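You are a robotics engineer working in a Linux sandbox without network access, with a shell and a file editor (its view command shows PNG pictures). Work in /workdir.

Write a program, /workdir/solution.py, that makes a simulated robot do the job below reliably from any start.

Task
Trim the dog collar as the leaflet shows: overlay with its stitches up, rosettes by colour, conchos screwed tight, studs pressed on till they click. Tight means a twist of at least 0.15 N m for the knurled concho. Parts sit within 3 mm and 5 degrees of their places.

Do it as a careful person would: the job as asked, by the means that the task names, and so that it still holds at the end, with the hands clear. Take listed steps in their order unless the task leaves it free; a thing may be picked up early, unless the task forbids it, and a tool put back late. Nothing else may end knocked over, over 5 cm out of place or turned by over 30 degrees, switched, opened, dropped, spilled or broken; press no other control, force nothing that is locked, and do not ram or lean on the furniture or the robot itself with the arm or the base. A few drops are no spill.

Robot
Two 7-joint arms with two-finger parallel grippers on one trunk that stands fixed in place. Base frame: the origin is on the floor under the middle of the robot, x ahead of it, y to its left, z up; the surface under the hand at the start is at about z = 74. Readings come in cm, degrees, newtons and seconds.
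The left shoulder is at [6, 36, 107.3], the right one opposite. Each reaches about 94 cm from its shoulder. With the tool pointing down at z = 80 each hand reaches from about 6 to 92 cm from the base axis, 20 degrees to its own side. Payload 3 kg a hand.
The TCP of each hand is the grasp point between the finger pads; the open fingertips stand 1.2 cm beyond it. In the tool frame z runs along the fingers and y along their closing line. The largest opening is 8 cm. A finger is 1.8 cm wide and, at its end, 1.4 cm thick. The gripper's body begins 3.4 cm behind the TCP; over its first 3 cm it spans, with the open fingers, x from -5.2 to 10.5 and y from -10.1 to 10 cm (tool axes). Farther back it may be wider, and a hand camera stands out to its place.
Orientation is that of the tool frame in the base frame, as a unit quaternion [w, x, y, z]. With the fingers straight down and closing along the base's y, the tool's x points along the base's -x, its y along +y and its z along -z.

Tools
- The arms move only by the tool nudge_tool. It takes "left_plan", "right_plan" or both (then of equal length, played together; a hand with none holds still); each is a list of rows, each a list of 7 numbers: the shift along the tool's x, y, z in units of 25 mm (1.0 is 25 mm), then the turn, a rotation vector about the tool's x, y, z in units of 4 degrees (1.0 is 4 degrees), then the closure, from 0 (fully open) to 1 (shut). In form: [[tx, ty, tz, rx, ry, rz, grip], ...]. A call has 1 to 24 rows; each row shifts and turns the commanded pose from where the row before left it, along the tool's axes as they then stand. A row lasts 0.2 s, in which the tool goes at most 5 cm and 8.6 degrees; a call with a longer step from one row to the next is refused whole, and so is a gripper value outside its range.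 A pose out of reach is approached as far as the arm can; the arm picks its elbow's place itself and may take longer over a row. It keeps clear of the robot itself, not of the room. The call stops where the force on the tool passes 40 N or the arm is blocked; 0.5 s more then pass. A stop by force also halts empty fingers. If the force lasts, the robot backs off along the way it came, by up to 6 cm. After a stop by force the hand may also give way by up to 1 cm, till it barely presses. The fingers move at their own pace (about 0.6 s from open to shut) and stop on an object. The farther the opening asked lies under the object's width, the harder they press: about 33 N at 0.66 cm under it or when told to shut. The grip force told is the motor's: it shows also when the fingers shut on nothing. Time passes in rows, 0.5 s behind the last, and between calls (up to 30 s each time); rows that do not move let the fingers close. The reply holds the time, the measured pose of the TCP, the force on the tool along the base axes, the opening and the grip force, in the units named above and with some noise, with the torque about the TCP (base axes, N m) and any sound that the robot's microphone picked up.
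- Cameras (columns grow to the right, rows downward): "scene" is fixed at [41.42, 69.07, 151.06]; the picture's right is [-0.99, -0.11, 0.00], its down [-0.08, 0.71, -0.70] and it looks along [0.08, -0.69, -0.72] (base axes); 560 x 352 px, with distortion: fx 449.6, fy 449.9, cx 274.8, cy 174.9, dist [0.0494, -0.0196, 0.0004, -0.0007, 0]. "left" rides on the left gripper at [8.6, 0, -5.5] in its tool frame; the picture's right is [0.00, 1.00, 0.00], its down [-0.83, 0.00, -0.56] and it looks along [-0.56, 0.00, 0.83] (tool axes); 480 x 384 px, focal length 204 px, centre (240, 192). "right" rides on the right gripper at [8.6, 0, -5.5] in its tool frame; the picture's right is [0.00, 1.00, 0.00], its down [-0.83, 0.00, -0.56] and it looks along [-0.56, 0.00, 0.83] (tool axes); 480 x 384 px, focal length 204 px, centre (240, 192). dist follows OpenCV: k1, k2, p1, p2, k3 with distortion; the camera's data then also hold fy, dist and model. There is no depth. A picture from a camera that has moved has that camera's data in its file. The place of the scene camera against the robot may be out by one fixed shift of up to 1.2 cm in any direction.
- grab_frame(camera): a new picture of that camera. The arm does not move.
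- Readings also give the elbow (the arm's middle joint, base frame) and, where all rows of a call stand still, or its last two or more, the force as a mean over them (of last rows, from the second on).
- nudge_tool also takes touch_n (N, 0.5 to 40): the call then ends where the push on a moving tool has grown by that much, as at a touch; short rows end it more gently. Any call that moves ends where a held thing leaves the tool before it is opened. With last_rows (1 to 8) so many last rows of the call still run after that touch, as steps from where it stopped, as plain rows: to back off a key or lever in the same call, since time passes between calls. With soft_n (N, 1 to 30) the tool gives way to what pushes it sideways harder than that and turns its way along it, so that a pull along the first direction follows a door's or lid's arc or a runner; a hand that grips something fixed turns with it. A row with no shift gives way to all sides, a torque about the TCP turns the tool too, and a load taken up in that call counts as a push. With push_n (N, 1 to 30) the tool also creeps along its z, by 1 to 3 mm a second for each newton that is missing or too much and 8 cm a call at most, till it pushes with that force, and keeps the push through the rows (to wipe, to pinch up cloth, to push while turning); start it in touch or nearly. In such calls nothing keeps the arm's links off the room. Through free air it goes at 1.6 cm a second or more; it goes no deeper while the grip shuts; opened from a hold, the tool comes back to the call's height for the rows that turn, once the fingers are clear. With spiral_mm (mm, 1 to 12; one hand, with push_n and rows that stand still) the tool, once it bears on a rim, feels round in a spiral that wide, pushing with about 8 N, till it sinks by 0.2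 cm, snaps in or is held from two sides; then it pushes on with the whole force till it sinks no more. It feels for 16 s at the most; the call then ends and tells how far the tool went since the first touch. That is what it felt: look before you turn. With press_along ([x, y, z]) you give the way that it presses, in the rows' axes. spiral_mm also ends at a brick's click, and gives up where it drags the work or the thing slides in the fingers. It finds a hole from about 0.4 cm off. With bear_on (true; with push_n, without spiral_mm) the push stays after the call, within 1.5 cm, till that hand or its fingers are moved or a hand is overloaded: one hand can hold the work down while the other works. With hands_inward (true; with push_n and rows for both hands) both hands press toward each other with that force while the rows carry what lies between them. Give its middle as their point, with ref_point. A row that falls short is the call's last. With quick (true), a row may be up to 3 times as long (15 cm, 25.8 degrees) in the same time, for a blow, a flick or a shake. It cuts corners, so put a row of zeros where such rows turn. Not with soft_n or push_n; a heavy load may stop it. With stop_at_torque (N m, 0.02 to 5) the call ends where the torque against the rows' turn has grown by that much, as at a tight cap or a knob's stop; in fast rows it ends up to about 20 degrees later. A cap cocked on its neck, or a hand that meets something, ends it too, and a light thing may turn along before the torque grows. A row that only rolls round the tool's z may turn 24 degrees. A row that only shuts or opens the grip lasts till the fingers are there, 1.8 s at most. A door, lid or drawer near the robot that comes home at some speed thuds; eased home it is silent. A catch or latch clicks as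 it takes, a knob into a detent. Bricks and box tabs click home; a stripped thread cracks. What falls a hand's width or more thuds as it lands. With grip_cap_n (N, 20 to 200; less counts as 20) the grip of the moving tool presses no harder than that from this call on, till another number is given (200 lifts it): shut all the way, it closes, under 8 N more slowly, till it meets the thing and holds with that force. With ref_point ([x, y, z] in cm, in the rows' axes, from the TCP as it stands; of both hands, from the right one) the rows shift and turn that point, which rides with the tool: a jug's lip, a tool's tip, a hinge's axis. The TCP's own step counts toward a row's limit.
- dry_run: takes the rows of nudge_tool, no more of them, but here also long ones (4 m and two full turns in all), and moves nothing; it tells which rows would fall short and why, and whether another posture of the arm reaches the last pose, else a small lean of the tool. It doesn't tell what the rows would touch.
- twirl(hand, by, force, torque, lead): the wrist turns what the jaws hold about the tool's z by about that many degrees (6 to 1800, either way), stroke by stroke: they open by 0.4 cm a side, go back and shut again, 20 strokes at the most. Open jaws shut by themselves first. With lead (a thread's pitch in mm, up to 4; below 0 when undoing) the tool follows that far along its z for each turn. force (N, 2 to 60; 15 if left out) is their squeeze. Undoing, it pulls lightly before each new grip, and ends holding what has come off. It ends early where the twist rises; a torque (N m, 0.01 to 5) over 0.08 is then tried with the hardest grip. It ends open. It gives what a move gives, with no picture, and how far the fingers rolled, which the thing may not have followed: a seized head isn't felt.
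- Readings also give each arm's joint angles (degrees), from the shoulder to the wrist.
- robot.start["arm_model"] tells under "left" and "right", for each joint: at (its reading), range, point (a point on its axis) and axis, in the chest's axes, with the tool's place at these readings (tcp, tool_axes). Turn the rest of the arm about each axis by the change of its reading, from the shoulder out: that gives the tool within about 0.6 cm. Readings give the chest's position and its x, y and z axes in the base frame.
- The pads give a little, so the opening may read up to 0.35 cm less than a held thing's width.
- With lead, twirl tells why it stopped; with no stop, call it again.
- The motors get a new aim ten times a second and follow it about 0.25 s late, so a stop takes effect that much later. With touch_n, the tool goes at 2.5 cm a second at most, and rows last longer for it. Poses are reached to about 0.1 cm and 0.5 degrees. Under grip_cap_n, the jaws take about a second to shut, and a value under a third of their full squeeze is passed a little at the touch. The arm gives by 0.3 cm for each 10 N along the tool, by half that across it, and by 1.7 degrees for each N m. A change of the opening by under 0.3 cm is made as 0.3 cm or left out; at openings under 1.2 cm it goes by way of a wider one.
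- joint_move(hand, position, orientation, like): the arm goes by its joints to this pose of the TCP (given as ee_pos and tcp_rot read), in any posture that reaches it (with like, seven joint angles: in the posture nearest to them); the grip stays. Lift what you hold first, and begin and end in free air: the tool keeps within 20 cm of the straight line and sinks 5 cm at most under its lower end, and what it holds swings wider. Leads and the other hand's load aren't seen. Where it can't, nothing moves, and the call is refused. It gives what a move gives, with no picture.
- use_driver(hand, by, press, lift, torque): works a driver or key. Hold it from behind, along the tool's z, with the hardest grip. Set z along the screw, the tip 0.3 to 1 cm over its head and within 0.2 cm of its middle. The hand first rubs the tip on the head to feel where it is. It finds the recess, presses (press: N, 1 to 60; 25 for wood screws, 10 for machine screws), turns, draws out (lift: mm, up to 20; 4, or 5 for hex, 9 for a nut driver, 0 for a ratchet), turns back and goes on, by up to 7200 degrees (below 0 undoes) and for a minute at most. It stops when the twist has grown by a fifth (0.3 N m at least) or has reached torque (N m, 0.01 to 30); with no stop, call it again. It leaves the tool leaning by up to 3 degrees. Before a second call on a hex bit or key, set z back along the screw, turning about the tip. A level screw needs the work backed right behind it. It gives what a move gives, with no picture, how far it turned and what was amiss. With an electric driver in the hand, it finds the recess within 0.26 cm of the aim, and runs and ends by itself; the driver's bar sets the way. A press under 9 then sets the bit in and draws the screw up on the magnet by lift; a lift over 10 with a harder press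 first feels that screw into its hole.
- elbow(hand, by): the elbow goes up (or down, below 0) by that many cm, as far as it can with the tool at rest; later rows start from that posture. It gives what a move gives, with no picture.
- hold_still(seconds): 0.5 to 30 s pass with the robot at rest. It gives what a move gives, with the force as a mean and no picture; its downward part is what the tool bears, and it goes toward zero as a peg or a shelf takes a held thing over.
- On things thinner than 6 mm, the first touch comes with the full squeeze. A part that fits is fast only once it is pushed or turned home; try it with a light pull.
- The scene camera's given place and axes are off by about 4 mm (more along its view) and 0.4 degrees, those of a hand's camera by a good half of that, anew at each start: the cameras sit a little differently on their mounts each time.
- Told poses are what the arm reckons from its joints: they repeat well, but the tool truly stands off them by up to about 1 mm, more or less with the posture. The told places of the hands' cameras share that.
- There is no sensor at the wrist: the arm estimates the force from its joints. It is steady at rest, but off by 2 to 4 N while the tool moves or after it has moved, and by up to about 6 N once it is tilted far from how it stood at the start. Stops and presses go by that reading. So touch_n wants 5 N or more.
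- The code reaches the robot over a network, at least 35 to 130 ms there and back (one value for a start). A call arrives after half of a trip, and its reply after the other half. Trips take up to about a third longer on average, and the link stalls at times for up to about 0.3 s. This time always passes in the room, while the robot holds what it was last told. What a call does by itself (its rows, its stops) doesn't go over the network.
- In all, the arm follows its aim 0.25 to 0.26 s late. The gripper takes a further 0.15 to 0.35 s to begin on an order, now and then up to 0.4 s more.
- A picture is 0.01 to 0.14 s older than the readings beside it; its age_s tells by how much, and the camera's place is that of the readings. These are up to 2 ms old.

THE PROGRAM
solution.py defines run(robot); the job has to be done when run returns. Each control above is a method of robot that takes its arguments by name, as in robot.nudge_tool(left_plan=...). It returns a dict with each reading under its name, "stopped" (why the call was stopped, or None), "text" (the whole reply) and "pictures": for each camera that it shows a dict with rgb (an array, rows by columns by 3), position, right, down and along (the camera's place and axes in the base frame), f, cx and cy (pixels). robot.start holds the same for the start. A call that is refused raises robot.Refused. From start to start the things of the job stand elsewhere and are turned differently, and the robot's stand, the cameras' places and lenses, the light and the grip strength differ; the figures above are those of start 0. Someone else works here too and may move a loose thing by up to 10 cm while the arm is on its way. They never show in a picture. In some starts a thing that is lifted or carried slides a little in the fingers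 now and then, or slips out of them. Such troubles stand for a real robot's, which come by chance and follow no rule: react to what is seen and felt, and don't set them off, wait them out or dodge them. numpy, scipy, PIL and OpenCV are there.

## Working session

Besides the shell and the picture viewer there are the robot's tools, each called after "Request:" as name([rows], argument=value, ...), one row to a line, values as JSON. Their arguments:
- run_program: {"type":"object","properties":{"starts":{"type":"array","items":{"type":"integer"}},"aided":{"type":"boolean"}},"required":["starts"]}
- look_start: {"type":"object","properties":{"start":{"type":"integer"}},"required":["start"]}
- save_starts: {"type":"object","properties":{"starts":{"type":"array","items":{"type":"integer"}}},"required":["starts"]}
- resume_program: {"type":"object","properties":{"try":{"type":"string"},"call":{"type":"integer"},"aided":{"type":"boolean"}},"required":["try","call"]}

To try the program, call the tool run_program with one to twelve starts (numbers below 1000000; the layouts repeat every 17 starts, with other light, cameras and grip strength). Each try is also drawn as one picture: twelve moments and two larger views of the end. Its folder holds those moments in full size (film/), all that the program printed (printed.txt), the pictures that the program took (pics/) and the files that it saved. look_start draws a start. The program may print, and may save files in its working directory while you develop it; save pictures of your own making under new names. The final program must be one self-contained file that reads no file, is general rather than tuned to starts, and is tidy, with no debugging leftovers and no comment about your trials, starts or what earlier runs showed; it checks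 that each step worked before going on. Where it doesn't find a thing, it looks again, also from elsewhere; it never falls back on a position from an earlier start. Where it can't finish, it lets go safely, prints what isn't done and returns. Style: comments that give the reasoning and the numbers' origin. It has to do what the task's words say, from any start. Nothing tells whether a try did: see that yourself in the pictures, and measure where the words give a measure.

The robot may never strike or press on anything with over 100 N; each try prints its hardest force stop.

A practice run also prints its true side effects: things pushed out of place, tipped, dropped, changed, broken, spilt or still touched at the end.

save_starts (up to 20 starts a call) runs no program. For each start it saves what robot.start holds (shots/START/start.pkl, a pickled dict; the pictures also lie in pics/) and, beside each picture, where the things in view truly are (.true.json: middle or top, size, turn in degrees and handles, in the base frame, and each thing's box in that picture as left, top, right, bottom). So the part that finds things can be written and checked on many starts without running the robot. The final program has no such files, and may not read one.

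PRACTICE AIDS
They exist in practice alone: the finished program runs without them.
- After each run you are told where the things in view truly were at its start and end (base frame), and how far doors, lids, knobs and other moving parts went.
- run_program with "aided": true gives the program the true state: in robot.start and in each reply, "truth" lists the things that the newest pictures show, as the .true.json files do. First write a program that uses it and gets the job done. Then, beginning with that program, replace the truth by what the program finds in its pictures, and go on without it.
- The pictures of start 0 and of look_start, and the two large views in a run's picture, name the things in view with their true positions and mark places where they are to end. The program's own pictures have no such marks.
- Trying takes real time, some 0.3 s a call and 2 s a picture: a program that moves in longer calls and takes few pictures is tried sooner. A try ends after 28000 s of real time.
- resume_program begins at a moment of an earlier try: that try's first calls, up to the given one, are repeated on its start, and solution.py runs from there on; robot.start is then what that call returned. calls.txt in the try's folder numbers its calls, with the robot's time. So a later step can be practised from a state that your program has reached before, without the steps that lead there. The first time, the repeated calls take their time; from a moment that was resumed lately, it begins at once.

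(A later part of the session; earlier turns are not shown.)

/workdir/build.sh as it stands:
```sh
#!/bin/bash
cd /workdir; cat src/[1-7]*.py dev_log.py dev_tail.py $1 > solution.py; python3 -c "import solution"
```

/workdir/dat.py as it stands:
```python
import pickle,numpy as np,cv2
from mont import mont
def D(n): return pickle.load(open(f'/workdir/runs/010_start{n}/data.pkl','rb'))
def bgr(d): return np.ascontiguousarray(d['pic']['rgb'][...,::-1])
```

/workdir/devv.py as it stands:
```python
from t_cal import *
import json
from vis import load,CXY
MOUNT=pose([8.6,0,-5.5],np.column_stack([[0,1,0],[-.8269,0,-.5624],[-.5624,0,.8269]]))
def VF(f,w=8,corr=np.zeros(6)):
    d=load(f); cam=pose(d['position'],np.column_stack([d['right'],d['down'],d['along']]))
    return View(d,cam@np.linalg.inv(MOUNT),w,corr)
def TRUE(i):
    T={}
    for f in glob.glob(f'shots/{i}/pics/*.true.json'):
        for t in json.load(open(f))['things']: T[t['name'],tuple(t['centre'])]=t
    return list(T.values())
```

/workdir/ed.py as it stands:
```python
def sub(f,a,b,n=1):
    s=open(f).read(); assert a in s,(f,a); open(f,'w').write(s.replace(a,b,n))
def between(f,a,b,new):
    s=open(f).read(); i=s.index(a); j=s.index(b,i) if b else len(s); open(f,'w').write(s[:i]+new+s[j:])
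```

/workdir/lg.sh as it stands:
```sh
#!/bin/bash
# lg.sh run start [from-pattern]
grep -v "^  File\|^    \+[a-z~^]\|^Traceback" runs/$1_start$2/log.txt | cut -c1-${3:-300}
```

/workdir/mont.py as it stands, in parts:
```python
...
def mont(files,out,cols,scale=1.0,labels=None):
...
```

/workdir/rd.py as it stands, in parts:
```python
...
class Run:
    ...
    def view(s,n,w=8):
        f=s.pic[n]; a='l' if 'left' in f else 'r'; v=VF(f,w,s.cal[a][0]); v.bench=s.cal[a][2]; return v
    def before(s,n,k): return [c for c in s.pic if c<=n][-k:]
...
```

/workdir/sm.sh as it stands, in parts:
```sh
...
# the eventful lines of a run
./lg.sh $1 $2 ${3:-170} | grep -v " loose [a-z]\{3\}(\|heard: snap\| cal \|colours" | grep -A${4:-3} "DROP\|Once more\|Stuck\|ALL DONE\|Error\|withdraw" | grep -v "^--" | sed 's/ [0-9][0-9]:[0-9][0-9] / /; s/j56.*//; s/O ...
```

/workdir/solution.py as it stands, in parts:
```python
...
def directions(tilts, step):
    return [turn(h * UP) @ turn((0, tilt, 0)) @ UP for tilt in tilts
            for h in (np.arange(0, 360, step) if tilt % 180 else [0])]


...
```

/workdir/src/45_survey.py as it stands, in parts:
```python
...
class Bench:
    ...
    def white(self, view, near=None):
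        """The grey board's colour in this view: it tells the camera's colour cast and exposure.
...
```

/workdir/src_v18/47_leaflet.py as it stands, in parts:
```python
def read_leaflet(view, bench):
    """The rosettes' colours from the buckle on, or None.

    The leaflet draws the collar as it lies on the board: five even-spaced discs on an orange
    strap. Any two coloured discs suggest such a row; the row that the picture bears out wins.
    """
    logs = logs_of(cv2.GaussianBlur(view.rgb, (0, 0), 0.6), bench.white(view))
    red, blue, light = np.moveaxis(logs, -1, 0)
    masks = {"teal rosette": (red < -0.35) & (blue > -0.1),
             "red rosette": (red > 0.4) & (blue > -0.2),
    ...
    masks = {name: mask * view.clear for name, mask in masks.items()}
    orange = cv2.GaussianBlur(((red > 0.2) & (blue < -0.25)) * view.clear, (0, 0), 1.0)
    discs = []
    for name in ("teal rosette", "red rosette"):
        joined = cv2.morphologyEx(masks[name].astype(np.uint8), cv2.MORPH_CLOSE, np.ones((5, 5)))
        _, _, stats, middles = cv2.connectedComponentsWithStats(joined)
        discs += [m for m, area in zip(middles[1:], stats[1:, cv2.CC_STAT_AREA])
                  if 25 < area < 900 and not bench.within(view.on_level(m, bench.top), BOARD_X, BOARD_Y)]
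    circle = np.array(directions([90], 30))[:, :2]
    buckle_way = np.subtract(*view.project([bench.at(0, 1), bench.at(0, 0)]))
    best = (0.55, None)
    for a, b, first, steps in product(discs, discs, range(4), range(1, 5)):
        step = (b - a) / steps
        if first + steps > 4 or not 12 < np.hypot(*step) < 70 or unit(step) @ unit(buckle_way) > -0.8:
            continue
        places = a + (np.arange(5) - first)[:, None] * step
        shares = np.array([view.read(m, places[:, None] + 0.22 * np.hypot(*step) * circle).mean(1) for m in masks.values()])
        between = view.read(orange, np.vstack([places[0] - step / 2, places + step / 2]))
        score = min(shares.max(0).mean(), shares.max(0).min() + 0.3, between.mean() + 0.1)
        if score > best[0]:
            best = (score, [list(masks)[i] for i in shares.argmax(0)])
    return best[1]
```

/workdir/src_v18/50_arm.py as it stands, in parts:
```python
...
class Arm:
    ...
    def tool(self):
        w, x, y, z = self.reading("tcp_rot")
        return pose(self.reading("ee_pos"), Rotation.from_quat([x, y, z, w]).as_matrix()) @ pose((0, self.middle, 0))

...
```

Request:
run_program(starts=[17,29,24,25], aided=true)

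```text
start 17: the program ran to its end; ended at 1017 s after 812 calls; force stops 0; side effects: none; picture: runs/019_start17/film.png
truly, at the start (base frame, cm): overlay strap middle [69.7, 1.5, 76.3], turned -90.0 degrees; teal leather rosette middle [64.0, 23.5, 76.4], turned -90.0 degrees; red leather rosette middle [64.0, -12.5, 76.4], turned -90.0 degrees; cream leather rosette middle [64.0, -20.5, 76.4], turned -90.0 degrees; red leather rosette middle [64.0, 15.5, 76.4], turned -90.0 degrees; teal leather rosette middle [64.0, 7.5, 76.4], turned -90.0 degrees; knurled concho middle [46.6, 29.5, 76.1], turned 14.0 degrees; knurled concho middle [48.8, 21.5, 76.1], turned -82.0 degrees; knurled concho middle [47.8, 12.7, 76.1], turned 148.0 degrees; knurled concho middle [36.1, 18.4, 74.7], turned 6.0 degrees; knurled concho middle [37.4, 7.2, 75.2], turned -47.0 degrees; brass stud middle [46.7, -3.8, 76.0], turned -57.0 degrees; brass stud middle [50.0, -11.5, 76.0], turned 90.0 degrees; brass stud middle [50.0, -16.5, 76.0], turned 90.0 degrees; brass stud middle [39.3, -5.4, 76.0], turned 14.0 degrees; brass stud middle [43.9, -13.1, 76.0], turned 75.0 degrees
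truly, at the end (base frame, cm): overlay strap middle [56.9, 1.5, 76.0], turned -90.0 degrees; teal leather rosette middle [64.0, 23.5, 76.4], turned -90.0 degrees; red leather rosette middle [64.0, -12.5, 76.4], turned -90.0 degrees; cream leather rosette middle [57.0, 7.8, 76.4], turned -24.0 degrees; red leather rosette middle [56.9, 14.2, 76.4], turned -86.0 degrees; teal leather rosette middle [64.0, 7.5, 76.4], turned -90.0 degrees; knurled concho middle [46.6, 29.5, 76.1], turned 14.0 degrees; knurled concho middle [48.8, 21.5, 76.1], turned -82.0 degrees; knurled concho middle [47.8, 12.7, 76.1], turned 148.0 degrees; knurled concho middle [36.1, 18.4, 74.7], turned 6.0 degrees; knurled concho middle [37.3, 7.4, 75.2], turned -44.0 degrees; brass stud middle [46.7, -3.8, 76.0], turned -57.0 degrees; brass stud middle [50.0, -11.5, 76.0], turned 90.0 degrees; brass stud middle [50.0, -16.5, 76.0], turned 90.0 degrees; brass stud middle [39.3, -5.4, 76.0], turned 14.0 degrees; brass stud middle [43.9, -13.1, 76.0], turned 75.0 degrees
1017.2

start 29: the program ran to its end; ended at 2585 s after 2308 calls; force stops 1, the hardest at 40 N; side effects: none; picture: runs/019_start29/film.png
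truly, at the start (base frame, cm): overlay strap middle [64.7, 6.5, 76.3], turned -90.0 degrees; teal leather rosette middle [59.0, 28.5, 76.4], turned -90.0 degrees; red leather rosette middle [59.0, -7.5, 76.4], turned -90.0 degrees; cream leather rosette middle [59.0, -15.5, 76.4], turned -90.0 degrees; red leather rosette middle [59.0, 20.5, 76.4], turned -90.0 degrees; teal leather rosette middle [59.0, 12.5, 76.4], turned -90.0 degrees; knurled concho middle [45.0, 28.5, 76.1], turned 90.0 degrees; knurled concho middle [46.0, 19.1, 76.1], turned -156.0 degrees; knurled concho middle [44.9, 13.8, 76.1], turned 128.0 degrees; knurled concho middle [37.0, 21.0, 76.1], turned 18.0 degrees; knurled concho middle [30.1, 13.9, 74.7], turned 157.0 degrees; brass stud middle [45.0, -1.5, 76.0], turned 90.0 degrees; brass stud middle [46.4, -8.1, 76.0], turned 62.0 degrees; brass stud middle [45.0, -11.5, 76.0], turned 90.0 degrees; brass stud middle [35.2, -4.8, 76.0], turned -62.0 degrees; brass stud middle [39.4, -10.0, 76.0], turned 1.0 degrees
truly, at the end (base frame, cm): overlay strap middle [52.1, 6.6, 76.0], turned -90.0 degrees; teal leather rosette middle [52.1, -6.2, 76.4], turned -94.0 degrees; red leather rosette middle [52.1, 0.2, 76.4], turned -97.0 degrees; cream leather rosette middle [52.1, 6.6, 76.4], turned 1.0 degrees; red leather rosette middle [52.1, 13.0, 76.4], turned 17.0 degrees; teal leather rosette middle [52.1, 19.4, 76.4], turned -86.0 degrees; knurled concho middle [52.1, -6.3, 77.6], turned 91.0 degrees; knurled concho middle [52.0, 12.9, 77.6], turned -96.0 degrees; knurled concho middle [52.0, 19.3, 77.6], turned -23.0 degrees; knurled concho middle [52.1, 6.5, 77.6], turned 21.0 degrees; knurled concho middle [52.1, 0.1, 77.6],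 turned 58.0 degrees; brass stud middle [52.0, 22.5, 76.8], turned 90.0 degrees; brass stud middle [51.9, -8.6, 76.8], turned -91.0 degrees; brass stud middle [52.1, -3.1, 76.8], turned -23.0 degrees; brass stud middle [52.0, 16.1, 76.8], turned 25.0 degrees; brass stud middle [52.0, 9.7, 76.8], turned -8.0 degrees
2585.0

start 24: the program ran to its end; ended at 2307 s after 1948 calls; force stops 0; side effects: none; picture: runs/019_start24/film.png
truly, at the start (base frame, cm): overlay strap middle [69.7, 6.5, 76.3], turned -90.0 degrees; teal leather rosette middle [64.0, 28.5, 76.4], turned -90.0 degrees; red leather rosette middle [64.0, -7.5, 76.4], turned -90.0 degrees; cream leather rosette middle [64.0, -15.5, 76.4], turned -90.0 degrees; red leather rosette middle [64.0, 20.5, 76.4], turned -90.0 degrees; teal leather rosette middle [64.0, 12.5, 76.4], turned -90.0 degrees; knurled concho middle [46.8, 28.7, 76.1], turned 11.0 degrees; knurled concho middle [48.8, 20.9, 76.1], turned 17.0 degrees; knurled concho middle [50.9, 14.9, 76.1], turned 104.0 degrees; knurled concho middle [39.1, 21.2, 76.1], turned -57.0 degrees; knurled concho middle [43.4, 13.3, 76.1], turned -51.0 degrees; brass stud middle [50.6, 2.3, 76.0], turned -97.0 degrees; brass stud middle [50.0, -6.5, 76.0], turned 90.0 degrees; brass stud middle [51.5, -12.2, 76.0], turned 23.0 degrees; brass stud middle [37.8, 0.9, 74.6], turned -134.0 degrees; brass stud middle [44.5, -6.5, 76.0], turned 90.0 degrees
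truly, at the end (base frame, cm): overlay strap middle [57.0, 6.5, 76.0], turned -90.0 degrees; teal leather rosette middle [57.0, -6.4, 76.4], turned -85.0 degrees; red leather rosette middle [57.0, 0.1, 76.4], turned -16.0 degrees; cream leather rosette middle [56.9, 6.5, 76.4], turned -92.0 degrees; red leather rosette middle [56.9, 12.9, 76.4], turned 180.0 degrees; teal leather rosette middle [57.0, 19.3, 76.4], turned -91.0 degrees; knurled concho middle [57.0, 12.9, 77.6], turned 11.0 degrees; knurled concho middle [57.0, 6.5, 77.6], turned 110.0 degrees; knurled concho middle [57.0, 0.1, 77.6], turned 160.0 degrees; knurled concho middle [59.1, -2.0, 76.7], turned -70.0 degrees; knurled concho middle [57.0, -6.3, 77.6], turned -53.0 degrees; brass stud middle [57.0, 22.5, 76.8], turned -99.0 degrees; brass stud middle [57.0, 16.1, 76.8], turned 90.0 degrees; brass stud middle [57.0, 9.7, 76.8], turned 99.0 degrees; brass stud middle [56.8, -2.2, 76.8], turned 15.0 degrees; brass stud middle [57.1, -4.1, 76.8], turned -106.0 degrees
2306.6

start 25: the program ran to its end; ended at 3317 s after 2820 calls; force stops 0; side effects: none; picture: runs/019_start25/film.png
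truly, at the start (base frame, cm): overlay strap middle [69.7, -3.5, 76.3], turned -90.0 degrees; teal leather rosette middle [64.0, 18.5, 76.4], turned -90.0 degrees; red leather rosette middle [64.0, -17.5, 76.4], turned -90.0 degrees; cream leather rosette middle [64.0, -25.5, 76.4], turned -90.0 degrees; red leather rosette middle [64.0, 10.5, 76.4], turned -90.0 degrees; teal leather rosette middle [64.0, 2.5, 76.4], turned -90.0 degrees; knurled concho middle [46.8, 18.0, 76.1], turned -108.0 degrees; knurled concho middle [50.0, 12.5, 76.1], turned 90.0 degrees; knurled concho middle [46.7, -1.2, 76.1], turned 170.0 degrees; knurled concho middle [43.9, 9.1, 76.1], turned -67.0 degrees; knurled concho middle [40.7, -2.0, 76.1], turned 58.0 degrees; brass stud middle [50.0, -11.5, 76.0], turned 90.0 degrees; brass stud middle [47.2, -18.1, 76.0], turned 11.0 degrees; brass stud middle [50.1, -20.0, 76.0], turned 87.0 degrees; brass stud middle [44.5, -11.5, 76.0], turned 90.0 degrees; dog collar middle [57.0, -4.1, 76.3], turned -90.0 degrees
truly, at the end (base frame, cm): overlay strap middle [56.9, -3.5, 76.0], turned -90.0 degrees; teal leather rosette middle [56.9, -16.3, 76.4], turned -90.0 degrees; red leather rosette middle [56.9, -9.9, 76.4], turned -6.0 degrees; cream leather rosette middle [56.9, -3.4, 76.4], turned -97.0 degrees; red leather rosette middle [56.9, 2.9, 76.4], turned -75.0 degrees; teal leather rosette middle [56.9, 9.3, 76.4], turned -91.0 degrees; knurled concho middle [57.0, -3.5, 77.6], turned -111.0 degrees; knurled concho middle [57.0, 2.9, 77.6], turned 159.0 degrees; knurled concho middle [57.0, -16.3, 77.6], turned 169.0 degrees; knurled concho middle [57.0, -9.9, 77.6], turned -67.0 degrees; knurled concho middle [59.5, -12.9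, 76.5], turned 67.0 degrees; brass stud middle [57.0, 12.5, 76.8], turned 90.0 degrees; brass stud middle [52.5, -5.9, 76.0], turned 90.0 degrees; brass stud middle [57.0, -0.3, 76.8], turned 87.0 degrees; brass stud middle [57.0, 6.1, 76.8], turned 45.0 degrees; brass stud middle [46.6, -6.4, 76.0], turned 90.0 degrees
3316.6
```

```bash
cd /workdir; ./lg.sh 019 17 200 | sed 's/ [0-9][0-9]:[0-9][0-9] / /; s/j56.*//' | grep -v " cal " | cut -c1-190 | head -50
```

```text
#8 t8 l loose cre(7,-22)1.6 red(7,-14)1.4 tea(7,6)1.1 red(7,14)1.0 tea(7,22)0.9 stu(-10,-5)0.9 stu(-7,-12)0.8 stu(-7,-17)0.7 con(-9,11)0.5 con(-8,20)0.4
#11 t12 l loose tea(7,6)0.9 red(7,14)0.9 tea(7,22)0.8 con(-21,17)1.9 stu(-17,-6)0.7 con(-9,12)0.6 stu(-10,-5)0.6 con(-8,20)0.5 stu(-7,-12)0.5 con(-19,6)0.5 con(-10,28)0.2 con(-17,35)0.2 cre(
#42 t51 r loose cre(7,-22)1.3 red(7,-14)0.8 stu(-18,-7)0.9 stu(-14,-14)0.8 stu(-11,-5)0.7 stu(-8,-18)0.6 stu(-8,-13)0.6 stu(-18,-18)0.6 con(-10,11)0.4 con(-20,6)0.4 tea(7,6)0.9 red(7,14)0.9 
#75 t90 r colours ['red rosette', 'cream rosette', 'cream rosette', 'cream rosette', 'teal rosette']
#94 t110 r pick [-0.04 -0.    0.79] [-0.  0. -1.] yaw 90 pitch -0 w 2.54 23.7 
#102 t120 r thread True sunk 1.27 of 1.10 col
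#106 t123 r overlay TRUE overlay  d=[ 0.14 -0.02 -0.07] tilt 0 yaw -90.0
#117 t134 l inspect red rosette [64.13 15.61 76.41] tilt 0 hd 0 [0.95 1.05 0.94] TRUE red leat d=[-0.13 -0.11 -0.  ] tilt 0 yaw -90.0
#128 t144 l pick [0.02 0.   0.9 ] [-0. -0. -1.] yaw -90 pitch -0 w 3.51 23.7 
   #138 nudge_tool t156 [57.0, 14.26, 77.23] F [-1.1, -0.2, 2.2] w 3.51 ['the left tool went since the first touch: [-0.09, 0.01, -0.94]', 'stopped in row 3 (left hand): it sank and bears ag
#138 t156 l thread True sunk 1.08 of 0.95 col [ 0.03 -0.03 -0.03] TRUE red leat d=[-0.23 -0.06  0.02] tilt 1 yaw -90.0
#145 t161 l sat 4 0.04 [0.77] TRUE red leat d=[-0.14 -0.1   0.02] tilt 0 yaw -90.0
#157 t176 r inspect cream rosette [ 63.92 -20.58  76.49] tilt 0 hd 0 [0.99 0.82 0.83] TRUE cream le d=[ 0.08  0.08 -0.09] tilt 0 yaw -90.0
#168 t186 r pick [-0.07  0.    0.87] [-0. -0. -1.] yaw 90 pitch -0 w 3.51 24.2 
DROP cream rosette at 1.4 6.9 0
Once more: induced drop.
#179 t200 r loose red(7,-14)1.2 tea(7,6)1.0 tea(7,22)0.9 cre(2,7)0.6 stu(-13,-14)1.4 stu(-10,-5)1.0 stu(-7,-18)0.9 stu(-7,-13)0.7 con(-9,11)0.6 stu(6,-21)0.4 con(-11,28)0.4 con(-8,20)0.4 stu
#198 t218 r sat 2 None [0.22, 0.2, 0.28] TRUE cream le d=[ 2.01  0.68 -0.14] tilt 11 yaw -91.0
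#208 t225 r inspect cream rosette [58.91  8.55 76.12] tilt 0 hd 0 [0.5  0.08 0.13] TRUE cream le d=[0.09 0.05 0.18] tilt 11 yaw -91.0
#219 t237 r pick [ 0.45 -0.    1.12] [-0. -0. -1.] yaw -0 pitch -0 w 3.49 23.7 
   #229 nudge_tool t256 [56.99, 8.08, 77.59] F [1.5, 0.8, 1.6] w 3.21 ['the right tool went since the first touch: [-0.07, -0.14, -0.34]', 'stopped in row 3 (right hand): it sank and bears a
#229 t256 r thread True sunk 0.97 of 0.95 col [-0.07 -0.09 -0.04] TRUE cream le d=[0.03 0.29 0.19] tilt 9 yaw -15.0
#236 t261 r sat 2 -0.04 [0.88] TRUE cream le d=[ 0.01 -0.12 -0.04] tilt 0 yaw -24.0
#240 t266 r loose red(7,-14)1.3 tea(7,6)1.0 tea(7,22)0.9 stu(-7,-13)1.1 stu(-7,-18)0.8 con(-9,11)0.7 con(-3,18)0.4 con(-8,20)0.2 stu(-13,-14)1.4 stu(-10,-5)1.0 con(-11,28)0.4 stu(-18,-7)0.9 
#243 t270 r loose red(7,-14)0.9 stu(-13,-15)0.9 stu(-18,-7)0.8 stu(-7,-13)0.6 stu(-7,-18)0.6 stu(-10,-5)0.6 stu(-18,-18)0.6 con(-9,11)0.3 tea(7,6)1.0 tea(7,22)0.9 con(-3,18)0.4 con(-8,20)0.2
#246 t274 r loose tea(7,6)0.9 tea(7,22)0.9 con(-21,17)2.0 stu(-18,-7)0.8 con(-8,20)0.6 stu(-10,-5)0.6 con(-9,11)0.6 stu(-7,-12)0.6 con(-11,28)0.4 con(-20,6)0.3 con(-17,35)0.3 red(7,-14)0.9 s
#249 t277 r loose tea(7,6)1.0 tea(7,22)0.9 con(-21,17)1.2 con(-10,12)0.6 con(-11,28)0.5 con(-9,20)0.4 con(-19,5)0.3 stu(-18,-7)0.8 stu(-10,-5)0.6 stu(-7,-12)0.6 red(7,-14)0.9 stu(-13,-15)0.9
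#252 t282 r loose red(7,-14)0.7 stu(-18,-7)0.9 stu(-13,-15)0.8 stu(-7,-13)0.7 stu(-18,-18)0.7 stu(-7,-18)0.6 stu(-10,-5)0.6 tea(7,6)1.0 tea(7,22)0.9 con(-21,17)1.2 con(-10,12)0.6 con(-11,28)
#255 t286 r loose red(7,-14)1.1 tea(7,6)0.9 tea(7,22)0.6 con(-21,17)1.0 stu(-10,-5)0.7 stu(-18,-7)0.7 stu(-18,-18)0.6 stu(-7,-13)0.6 stu(-7,-18)0.5 con(-20,6)0.5 stu(-13,-14)0.5 con(-11,28)0
#258 t291 r loose tea(7,22)1.1 tea(7,6)1.0 con(-8,20)1.0 con(-9,11)0.6 red(7,-14)1.1 con(-21,17)1.0 stu(-10,-5)0.7 stu(-18,-7)0.7 stu(-18,-18)0.6 stu(-7,-13)0.6 stu(-7,-18)0.5 con(-20,6)0.5 
#261 t295 r loose red(7,-14)1.0 tea(7,6)0.8 stu(-7,-13)1.1 stu(-7,-18)1.1 stu(-10,-6)0.6 tea(7,22)1.1 con(-8,20)1.0 con(-9,11)0.6 con(-21,17)1.0 stu(-18,-7)0.7 stu(-18,-18)0.6 con(-20,6)0.5 
Once more: no cream rosette is to be found.
#266 t299 r loose red(7,-14)0.9 tea(7,6)0.8 stu(-10,-5)1.1 stu(-7,-13)1.1 stu(-13,-15)1.0 stu(-7,-18)0.8 tea(7,22)1.1 con(-8,20)1.0 con(-9,11)0.6 con(-21,17)1.0 stu(-18,-7)0.7 stu(-18,-18)0.
#269 t303 r loose red(7,-14)1.4 tea(7,6)1.0 tea(7,22)0.9 stu(-7,-13)1.0 stu(-7,-18)0.9 con(-9,11)0.6 con(-8,20)0.4 con(-2,18)0.4 stu(-10,-5)1.1 stu(-13,-15)1.0 con(-21,17)1.0 stu(-18,-7)0.7 
#272 t307 r loose red(7,-14)0.9 stu(-18,-7)0.9 stu(-10,-6)0.9 stu(-13,-15)0.8 stu(-7,-18)0.7 stu(-18,-18)0.7 stu(-7,-13)0.6 con(-9,11)0.4 con(-20,6)0.3 tea(7,6)1.0 tea(7,22)0.9 con(-8,20)0.4
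#275 t311 r loose tea(7,6)1.0 tea(7,22)0.8 con(-21,17)2.0 stu(-18,-7)0.9 con(-10,11)0.6 stu(-10,-5)0.5 stu(-7,-12)0.5 con(-8,20)0.5 con(-11,28)0.4 con(-20,6)0.3 con(-18,35)0.3 red(7,-14)0.9 
#278 t314 r loose tea(7,22)0.9 tea(7,6)0.8 con(-21,17)1.1 con(-11,28)0.7 con(-10,11)0.6 con(-9,20)0.4 con(-20,5)0.3 stu(-18,-7)0.9 stu(-10,-5)0.5 stu(-7,-12)0.5 red(7,-14)0.9 stu(-13,-15)0.8
#281 t319 r loose red(7,-14)0.9 stu(-13,-15)0.9 stu(-18,-7)0.8 stu(-18,-18)0.8 stu(-7,-13)0.7 stu(-10,-5)0.6 stu(-7,-18)0.6 tea(7,22)0.9 tea(7,6)0.8 con(-21,17)1.1 con(-11,28)0.7 con(-10,11)
#284 t323 r loose red(7,-14)1.2 tea(7,6)0.9 tea(7,22)0.6 con(-21,17)1.0 stu(-10,-5)0.7 stu(-18,-19)0.6 stu(-7,-13)0.6 stu(-18,-7)0.6 con(-20,6)0.5 stu(-7,-18)0.5 stu(-13,-15)0.5 con(-9,11)0.
#287 t328 r loose tea(7,22)1.0 tea(7,6)1.0 con(-8,20)1.0 con(-9,11)0.6 con(-3,19)0.4 red(7,-14)1.2 con(-21,17)1.0 stu(-10,-5)0.7 stu(-18,-19)0.6 stu(-7,-13)0.6 stu(-18,-7)0.6 con(-20,6)0.5 s
#290 t332 r loose red(7,-14)0.9 tea(7,6)0.7 stu(-7,-13)1.1 stu(-7,-18)1.0 stu(-10,-5)1.0 tea(7,22)1.0 con(-8,20)1.0 con(-9,11)0.6 con(-3,19)0.4 con(-21,17)1.0 stu(-18,-19)0.6 stu(-18,-7)0.6 
Once more: no cream rosette is to be found.
#295 t337 r loose red(7,-14)0.8 tea(7,6)0.8 stu(-10,-5)1.2 stu(-13,-15)1.1 stu(-7,-13)1.1 stu(-7,-18)1.1 tea(7,22)1.0 con(-8,20)1.0 con(-9,11)0.6 con(-3,19)0.4 con(-21,17)1.0 stu(-18,-19)0.6
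#298 t340 r loose red(7,-14)1.5 tea(7,6)1.1 tea(7,22)0.9 stu(-7,-13)1.0 stu(-7,-18)0.9 con(-9,11)0.7 con(-8,20)0.5 stu(-10,-5)1.2 stu(-13,-15)1.1 con(-21,17)1.0 stu(-18,-19)0.6 stu(-18,-7)0.
#301 t345 r loose red(7,-14)0.9 stu(-18,-7)0.9 stu(-13,-15)0.8 stu(-7,-18)0.8 stu(-10,-5)0.8 stu(-7,-13)0.7 stu(-18,-18)0.5 con(-20,6)0.4 con(-9,11)0.4 tea(7,6)1.1 tea(7,22)0.9 con(-8,20)0.5
#304 t349 r loose tea(7,6)0.9 tea(7,22)0.8 con(-21,17)1.9 con(-9,11)0.8 stu(-18,-7)0.8 stu(-10,-5)0.6 stu(-7,-12)0.5 con(-8,20)0.5 con(-11,28)0.4 con(-20,6)0.4 con(-17,35)0.2 red(7,-14)0.9 s
#307 t352 r loose tea(7,22)0.9 tea(7,6)0.8 con(-21,17)1.1 con(-11,28)0.8 con(-9,11)0.5 con(-9,20)0.5 con(-20,5)0.4 stu(-18,-7)0.8 stu(-10,-5)0.6 stu(-7,-12)0.5 red(7,-14)0.9 stu(-13,-15)0.8 
#310 t357 r loose red(8,-14)0.9 stu(-18,-7)1.0 stu(-7,-13)0.8 stu(-13,-15)0.8 stu(-10,-5)0.6 stu(-7,-18)0.6 stu(-18,-18)0.6 tea(7,22)0.9 tea(7,6)0.8 con(-21,17)1.1 con(-11,28)0.8 con(-9,11)0
#313 t362 r loose red(7,-14)1.1 tea(7,6)0.8 tea(7,22)0.6 con(-21,17)1.0 stu(-7,-13)0.7 stu(-18,-18)0.6 stu(-18,-7)0.6 stu(-10,-5)0.6 stu(-7,-18)0.5 con(-20,6)0.5 con(-8,20)0.5 stu(-13,-15)0.
#316 t368 r loose tea(7,22)1.1 tea(7,6)1.0 con(-8,20)0.8 con(-9,11)0.7 con(-10,28)0.3 red(7,-14)1.1 con(-21,17)1.0 stu(-7,-13)0.7 stu(-18,-18)0.6 stu(-18,-7)0.6 stu(-10,-5)0.6 stu(-7,-18)0.5
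```

```bash
cd /workdir && cat > t_v.py <<'EOF'
from rd import *
R=Run('019_start17'); ims=[]
for n in R.before(75,3):
    v=R.view(n); print(n,read_leaflet(v,v.bench),v.bench.white(v)); ims.append(cv2.resize(v.rgb[...,::-1].astype('u1'),None,fx=1.5,fy=1.5,interpolation=cv2.INTER_CUBIC))
cv2.imwrite('view/a.png',np.hstack(ims[1:]))
EOF
python3 t_v.py; grep -h colours runs/01[4-9]*/log.txt | sed 's/ rosette//g' | cut -d'[' -f2 | sort | uniq -c
```

```text
68 None [156.641 161.141 162.75 ]
72 ['red rosette', 'cream rosette', 'cream rosette', 'cream rosette', 'teal rosette'] [110.736 114.684 114.781]
75 ['red rosette', 'cream rosette', 'cream rosette', 'cream rosette', 'teal rosette'] [120.906 123.449 123.195]
      2 'red', 'cream', 'cream', 'cream', 'teal']
     18 'teal', 'red', 'cream', 'red', 'teal']
```

View /workdir/view/a.png

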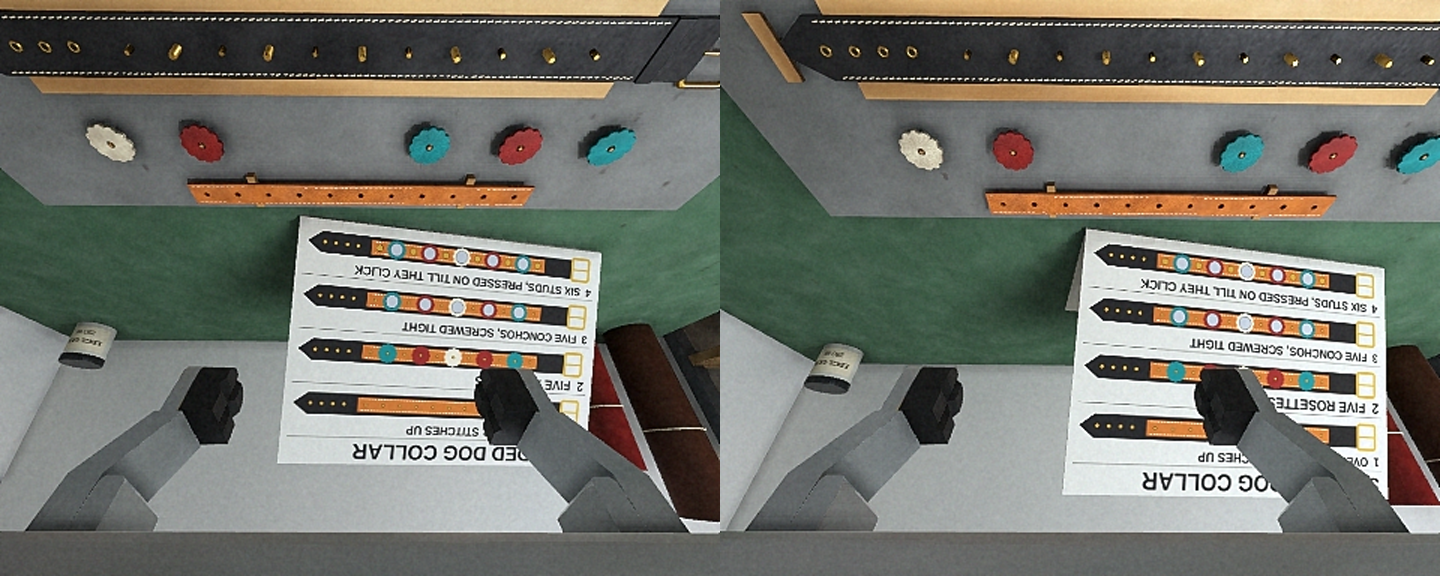

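```bash
cd /workdir && grep colours runs/01[4-9]*/log.txt | grep "cream rosette', 'cream" | cut -c1-60; cat t_l.py; for s in 29 24 25; do echo "== $s"; ./lg.sh 019 $s 200 | grep "Once more\|Stuck\|raked" | sed 's/ [0-9][0-9]:[0-9][0-9] / /; s/Once more://' | cut -c1-50 | grep -v raked | sort | uniq -c; done
```

```text
runs/016_start102/log.txt:#75 t94 47:20 r colours ['red rose
runs/019_start17/log.txt:#75 t90 42:07 r colours ['red roset
from t_p import *
def mkground(col):
    inv=np.linalg.inv(col)
    def ground(P):
        q=apply(inv,P); on=(q[...,0]>BOARD_X[0]+.3)&(q[...,0]<BOARD_X[1]-.3)&(abs(q[...,1])<35.7)
        return col[2,3]-COLLAR_THICK-BOARD_THICK*~on
    return ground
if __name__=='__main__':
  for name,shape in (('concho',CONCHO),('stud',STUD)):
    for n,t,views,col in cases(name):
        g=np.array(t[2])+[0.6,-0.5,0]; g[2]=75.6; t0=time.time()
        out=''
        for vs in (views[:2],views):
            p=locate(shape,vs,g,mkground(col))
            out+=' | %s tilt %3.0f hd %4.0f sc %.1f %s'%((p.centre-t[2]-col[:3,3]+[D(n)['cx'],D(n)['cy'],75.85]).round(2),angle_between(p.axis,UP),heading(p.axis),p.score,np.array([likeness(shape,v,p) for v in views]).round(2))
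        if name=='stud' or t[3] or angle_between(p.axis,UP)>1: print(n,name[:3],t[3],out)
== 29
     11  induced drop.
      1  no loose concho lies where one was seen.
      1  the fingers find no room at the red rosette.
      6  the fingers find no room at the stud.
      1  the red rosette doesn't go on its post.
      1  the right arm was stopped: stopped in row 8 (righ
     10  the stud doesn't click.
      1 Stuck the stud doesn't click ('stud', -5)
== 24
     10  induced drop.
      7  no concho is to be found.
      3  no loose concho lies where one was seen.
      2  no loose stud lies where one was seen.
      1  the fingers find no room at the red rosette.
      5  the left arm fell short.
      1  the stud doesn't click.
      1  the stud won't stand upright.
      1 <run_path>.Stuck: no loose stud lies where one was
      1 Stuck no concho is to be found ('concho', 4)
      1 Stuck no loose stud lies where one was seen ('stud
== 25
     11  induced drop.
      6  no concho is to be found.
      1  no loose concho lies where one was seen.
      1  the concho slipped out of the fingers.
      3  the fingers find no room at the concho.
      1  the fingers find no room at the red rosette.
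      6  the fingers find no room at the stud.
      1  the stud doesn't sit on its post.
      1  the stud slipped out of the fingers.
      3  the stud won't stand upright.
      1 <run_path>.Stuck: the fingers find no room at the 
      1 Stuck no concho is to be found ('concho', 4)
      1 Stuck the fingers find no room at the stud ('stud'
```

```bash
cd /workdir && cat > t_y.py <<'EOF'
from rd import *
GOOD=['teal rosette','red rosette','cream rosette','red rosette','teal rosette']
def leaf():
    for d in sorted(glob.glob('runs/01[4-9]*')+glob.glob('runs/02*')):
        try: R=Run(d[5:]); n=[int(l.split()[0][1:]) for l in R.log if ' colours ' in l][0]
        except Exception: continue
        for c in R.before(n,5):
            v=R.view(c)
            if v.tool[2,0]<-0.2: yield d[5:],c,v
if __name__=='__main__':
    ims=[]
    for r,c,v in leaf():
        x=read_leaflet(v,v.bench); s='ok' if x==GOOD else ''.join(k[0] for k in x) if x else '-'
        print(r[4:],c,s,end='; ')
        im=v.rgb[60:360,60:420,::-1].astype('u1').copy(); cv2.putText(im,f'{r[9:]} {s}',(5,20),0,.7,(0,255,255),2); ims.append(im)
    mont(ims,'view/a.png',6,0.75)
EOF
python3 t_y.py
```

```text
start102 80 rccct; start102 83 tccct; start102 86 ok; start104 80 ok; start114 80 tcccc; start5 80 ok; start102 72 rccct; start102 75 rccct; start104 72 ok; start12 72 ok; start5 72 ok; start35 72 ok; start38 72 ok; start41 72 ok; start50 72 ok; start35 72 ok; start43 72 ok; start44 72 ok; start47 72 ok; start17 72 rccct; start17 75 rccct; start24 72 ok; start25 72 ok; start29 72 ok; 
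```

View /workdir/view/a.png

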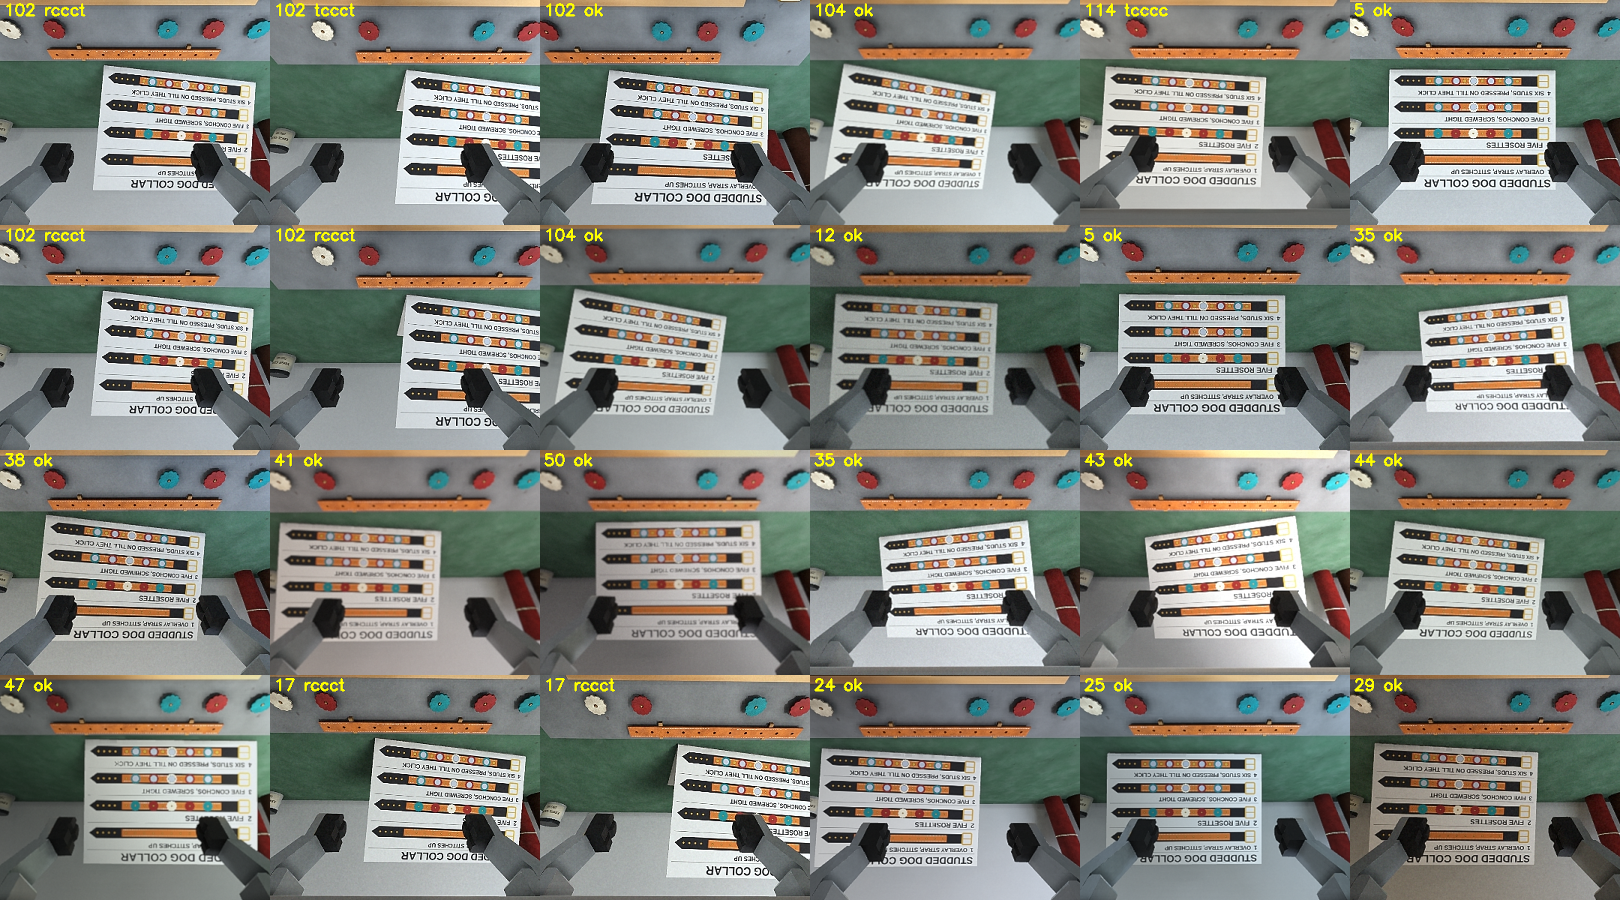

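```bash
cd /workdir && python3 - <<'EOF'
from ed import *
f='src/47_leaflet.py'
sub(f,'''    circle = np.array(directions([90], 30))[:, :2]
''','''    disc = np.array(directions([30, 90], 30))[:, :2]
''')
sub(f,"0.22 * np.hypot(*step) * circle)","0.22 * np.hypot(*step) * disc)")
sub(f,'''        score = min(shares.max(0).mean(), shares.max(0).min() + 0.3, between.mean() + 0.1)
''','''        # The later steps draw grey conchos on the discs, which would pass for cream: two discs must be coloured through.
        solid = np.sort(shares[:2].max(0))[-2]
        score = min(shares.max(0).mean(), shares.max(0).min() + 0.3, between.mean() + 0.1, solid - 0.15)
        print(round(score,2),round(solid,2),shares.argmax(0)) if score>0.2 and DBG else 0
''')
sub(f,"def read_leaflet","DBG=0\ndef read_leaflet")
EOF
./build.sh; cat > t_v.py <<'EOF'
from t_y import *
import solution,io,contextlib
solution.DBG=1
for r,c,v in leaf():
    b=io.StringIO()
    with contextlib.redirect_stdout(b): x=read_leaflet(v,v.bench)
    L=sorted(set(b.getvalue().split('\n')))[::-1]
    print(r[9:],c,[l for l in L if '0 1 2 1 0' in l][:1],[l for l in L if '0 1 2 1 0' not in l][:1])
EOF
python3 t_v.py
```

```text
102 80 [] ['']
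102 83 [] ['']
102 86 [] ['']
104 80 [] ['']
114 80 [] ['']
5 80 [] ['']
102 72 [] ['']
102 75 [] ['']
104 72 [] ['']
12 72 [] ['']
5 72 [] ['']
35 72 [] ['']
38 72 [] ['']
41 72 [] ['']
50 72 [] ['']
35 72 [] ['']
43 72 [] ['']
44 72 [] ['']
47 72 [] ['']
17 72 [] ['']
17 75 [] ['']
24 72 [] ['']
25 72 [] ['']
29 72 [] ['']
```

```bash
cd /workdir && cat t_cal.py | head -8; cat > t_v.py <<'EOF'
from t_y import *
import io,contextlib
read_leaflet.__globals__['DBG']=1
for r,c,v in leaf():
    b=io.StringIO()
    with contextlib.redirect_stdout(b): x=read_leaflet(v,v.bench)
    L=sorted(set(b.getvalue().split('\n')))[::-1]
    print(r[9:],c,[l for l in L if '0 1 2 1 0' in l][:1],[l for l in L if '0 1 2 1 0' not in l][:1])
EOF
python3 t_v.py
```

```text
import glob,sys,time
for f in sorted(glob.glob("src/[1-7]*.py")): exec(open(f).read())
from dat import D,bgr,mont
def tool(d): q=d['quat']; return pose(d['pos'],Rotation.from_quat([*q[1:],q[0]]).as_matrix())
def V(d,w=8,corr=np.zeros(6)): return View(d['pic'],tool(d),w,corr)
np.set_printoptions(precision=3,suppress=True,linewidth=200)
if __name__=='__main__':
    d=D(0)['data']; ims=[]
102 80 ['0.72 0.87 [0 1 2 1 0]'] ['0.46 0.61 [2 0 1 2 1]']
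102 83 [] ['0.32 0.56 [2 2 1 2 0]']
102 86 ['0.78 0.93 [0 1 2 1 0]'] ['0.45 0.78 [0 1 2 2 1]']
104 80 ['0.68 0.83 [0 1 2 1 0]'] ['0.46 0.75 [0 1 2 1 2]']
114 80 ['0.62 0.82 [0 1 2 1 0]'] ['0.47 0.62 [1 2 1 0 2]']
5 80 ['0.81 0.96 [0 1 2 1 0]'] ['0.42 0.6 [1 2 2 1 0]']
102 72 ['0.73 0.88 [0 1 2 1 0]'] ['0.44 0.59 [2 0 1 2 1]']
102 75 [] ['0.53 0.72 [1 2 2 0 1]']
104 72 ['0.65 0.8 [0 1 2 1 0]'] ['0.54 0.76 [2 1 2 1 0]']
12 72 ['0.68 0.83 [0 1 2 1 0]'] ['0.38 0.66 [2 1 2 2 1]']
5 72 ['0.81 0.96 [0 1 2 1 0]'] ['0.41 0.78 [0 1 2 2 1]']
35 72 ['0.67 0.82 [0 1 2 1 0]'] ['0.39 0.55 [1 2 2 1 0]']
38 72 ['0.69 0.84 [0 1 2 1 0]'] ['0.38 0.59 [0 1 2 2 1]']
41 72 ['0.62 0.77 [0 1 2 1 0]'] ['0.3 0.85 [1 2 0 1 0]']
50 72 ['0.67 0.82 [0 1 2 1 0]'] ['0.39 0.65 [1 2 2 1 0]']
35 72 ['0.71 0.86 [0 1 2 1 0]'] ['0.44 0.71 [2 1 2 2 1]']
43 72 ['0.71 0.86 [0 1 2 1 0]'] ['0.46 0.82 [1 2 2 1 0]']
44 72 ['0.72 0.87 [0 1 2 1 0]'] ['0.39 0.54 [2 1 2 2 1]']
47 72 ['0.75 0.9 [0 1 2 1 0]'] ['0.37 0.6 [2 1 2 2 1]']
17 72 ['0.35 0.82 [0 1 2 1 0]'] ['0.68 0.83 [2 1 2 1 0]']
17 75 [] ['0.3 0.88 [2 0 0 1 0]']
24 72 ['0.73 0.88 [0 1 2 1 0]'] ['0.41 0.8 [2 1 2 2 1]']
25 72 ['0.65 0.8 [0 1 2 1 0]'] ['0.44 0.59 [2 1 2 1 0]']
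29 72 ['0.67 0.82 [0 1 2 1 0]'] ['0.38 0.69 [2 1 0 2 2]']
```

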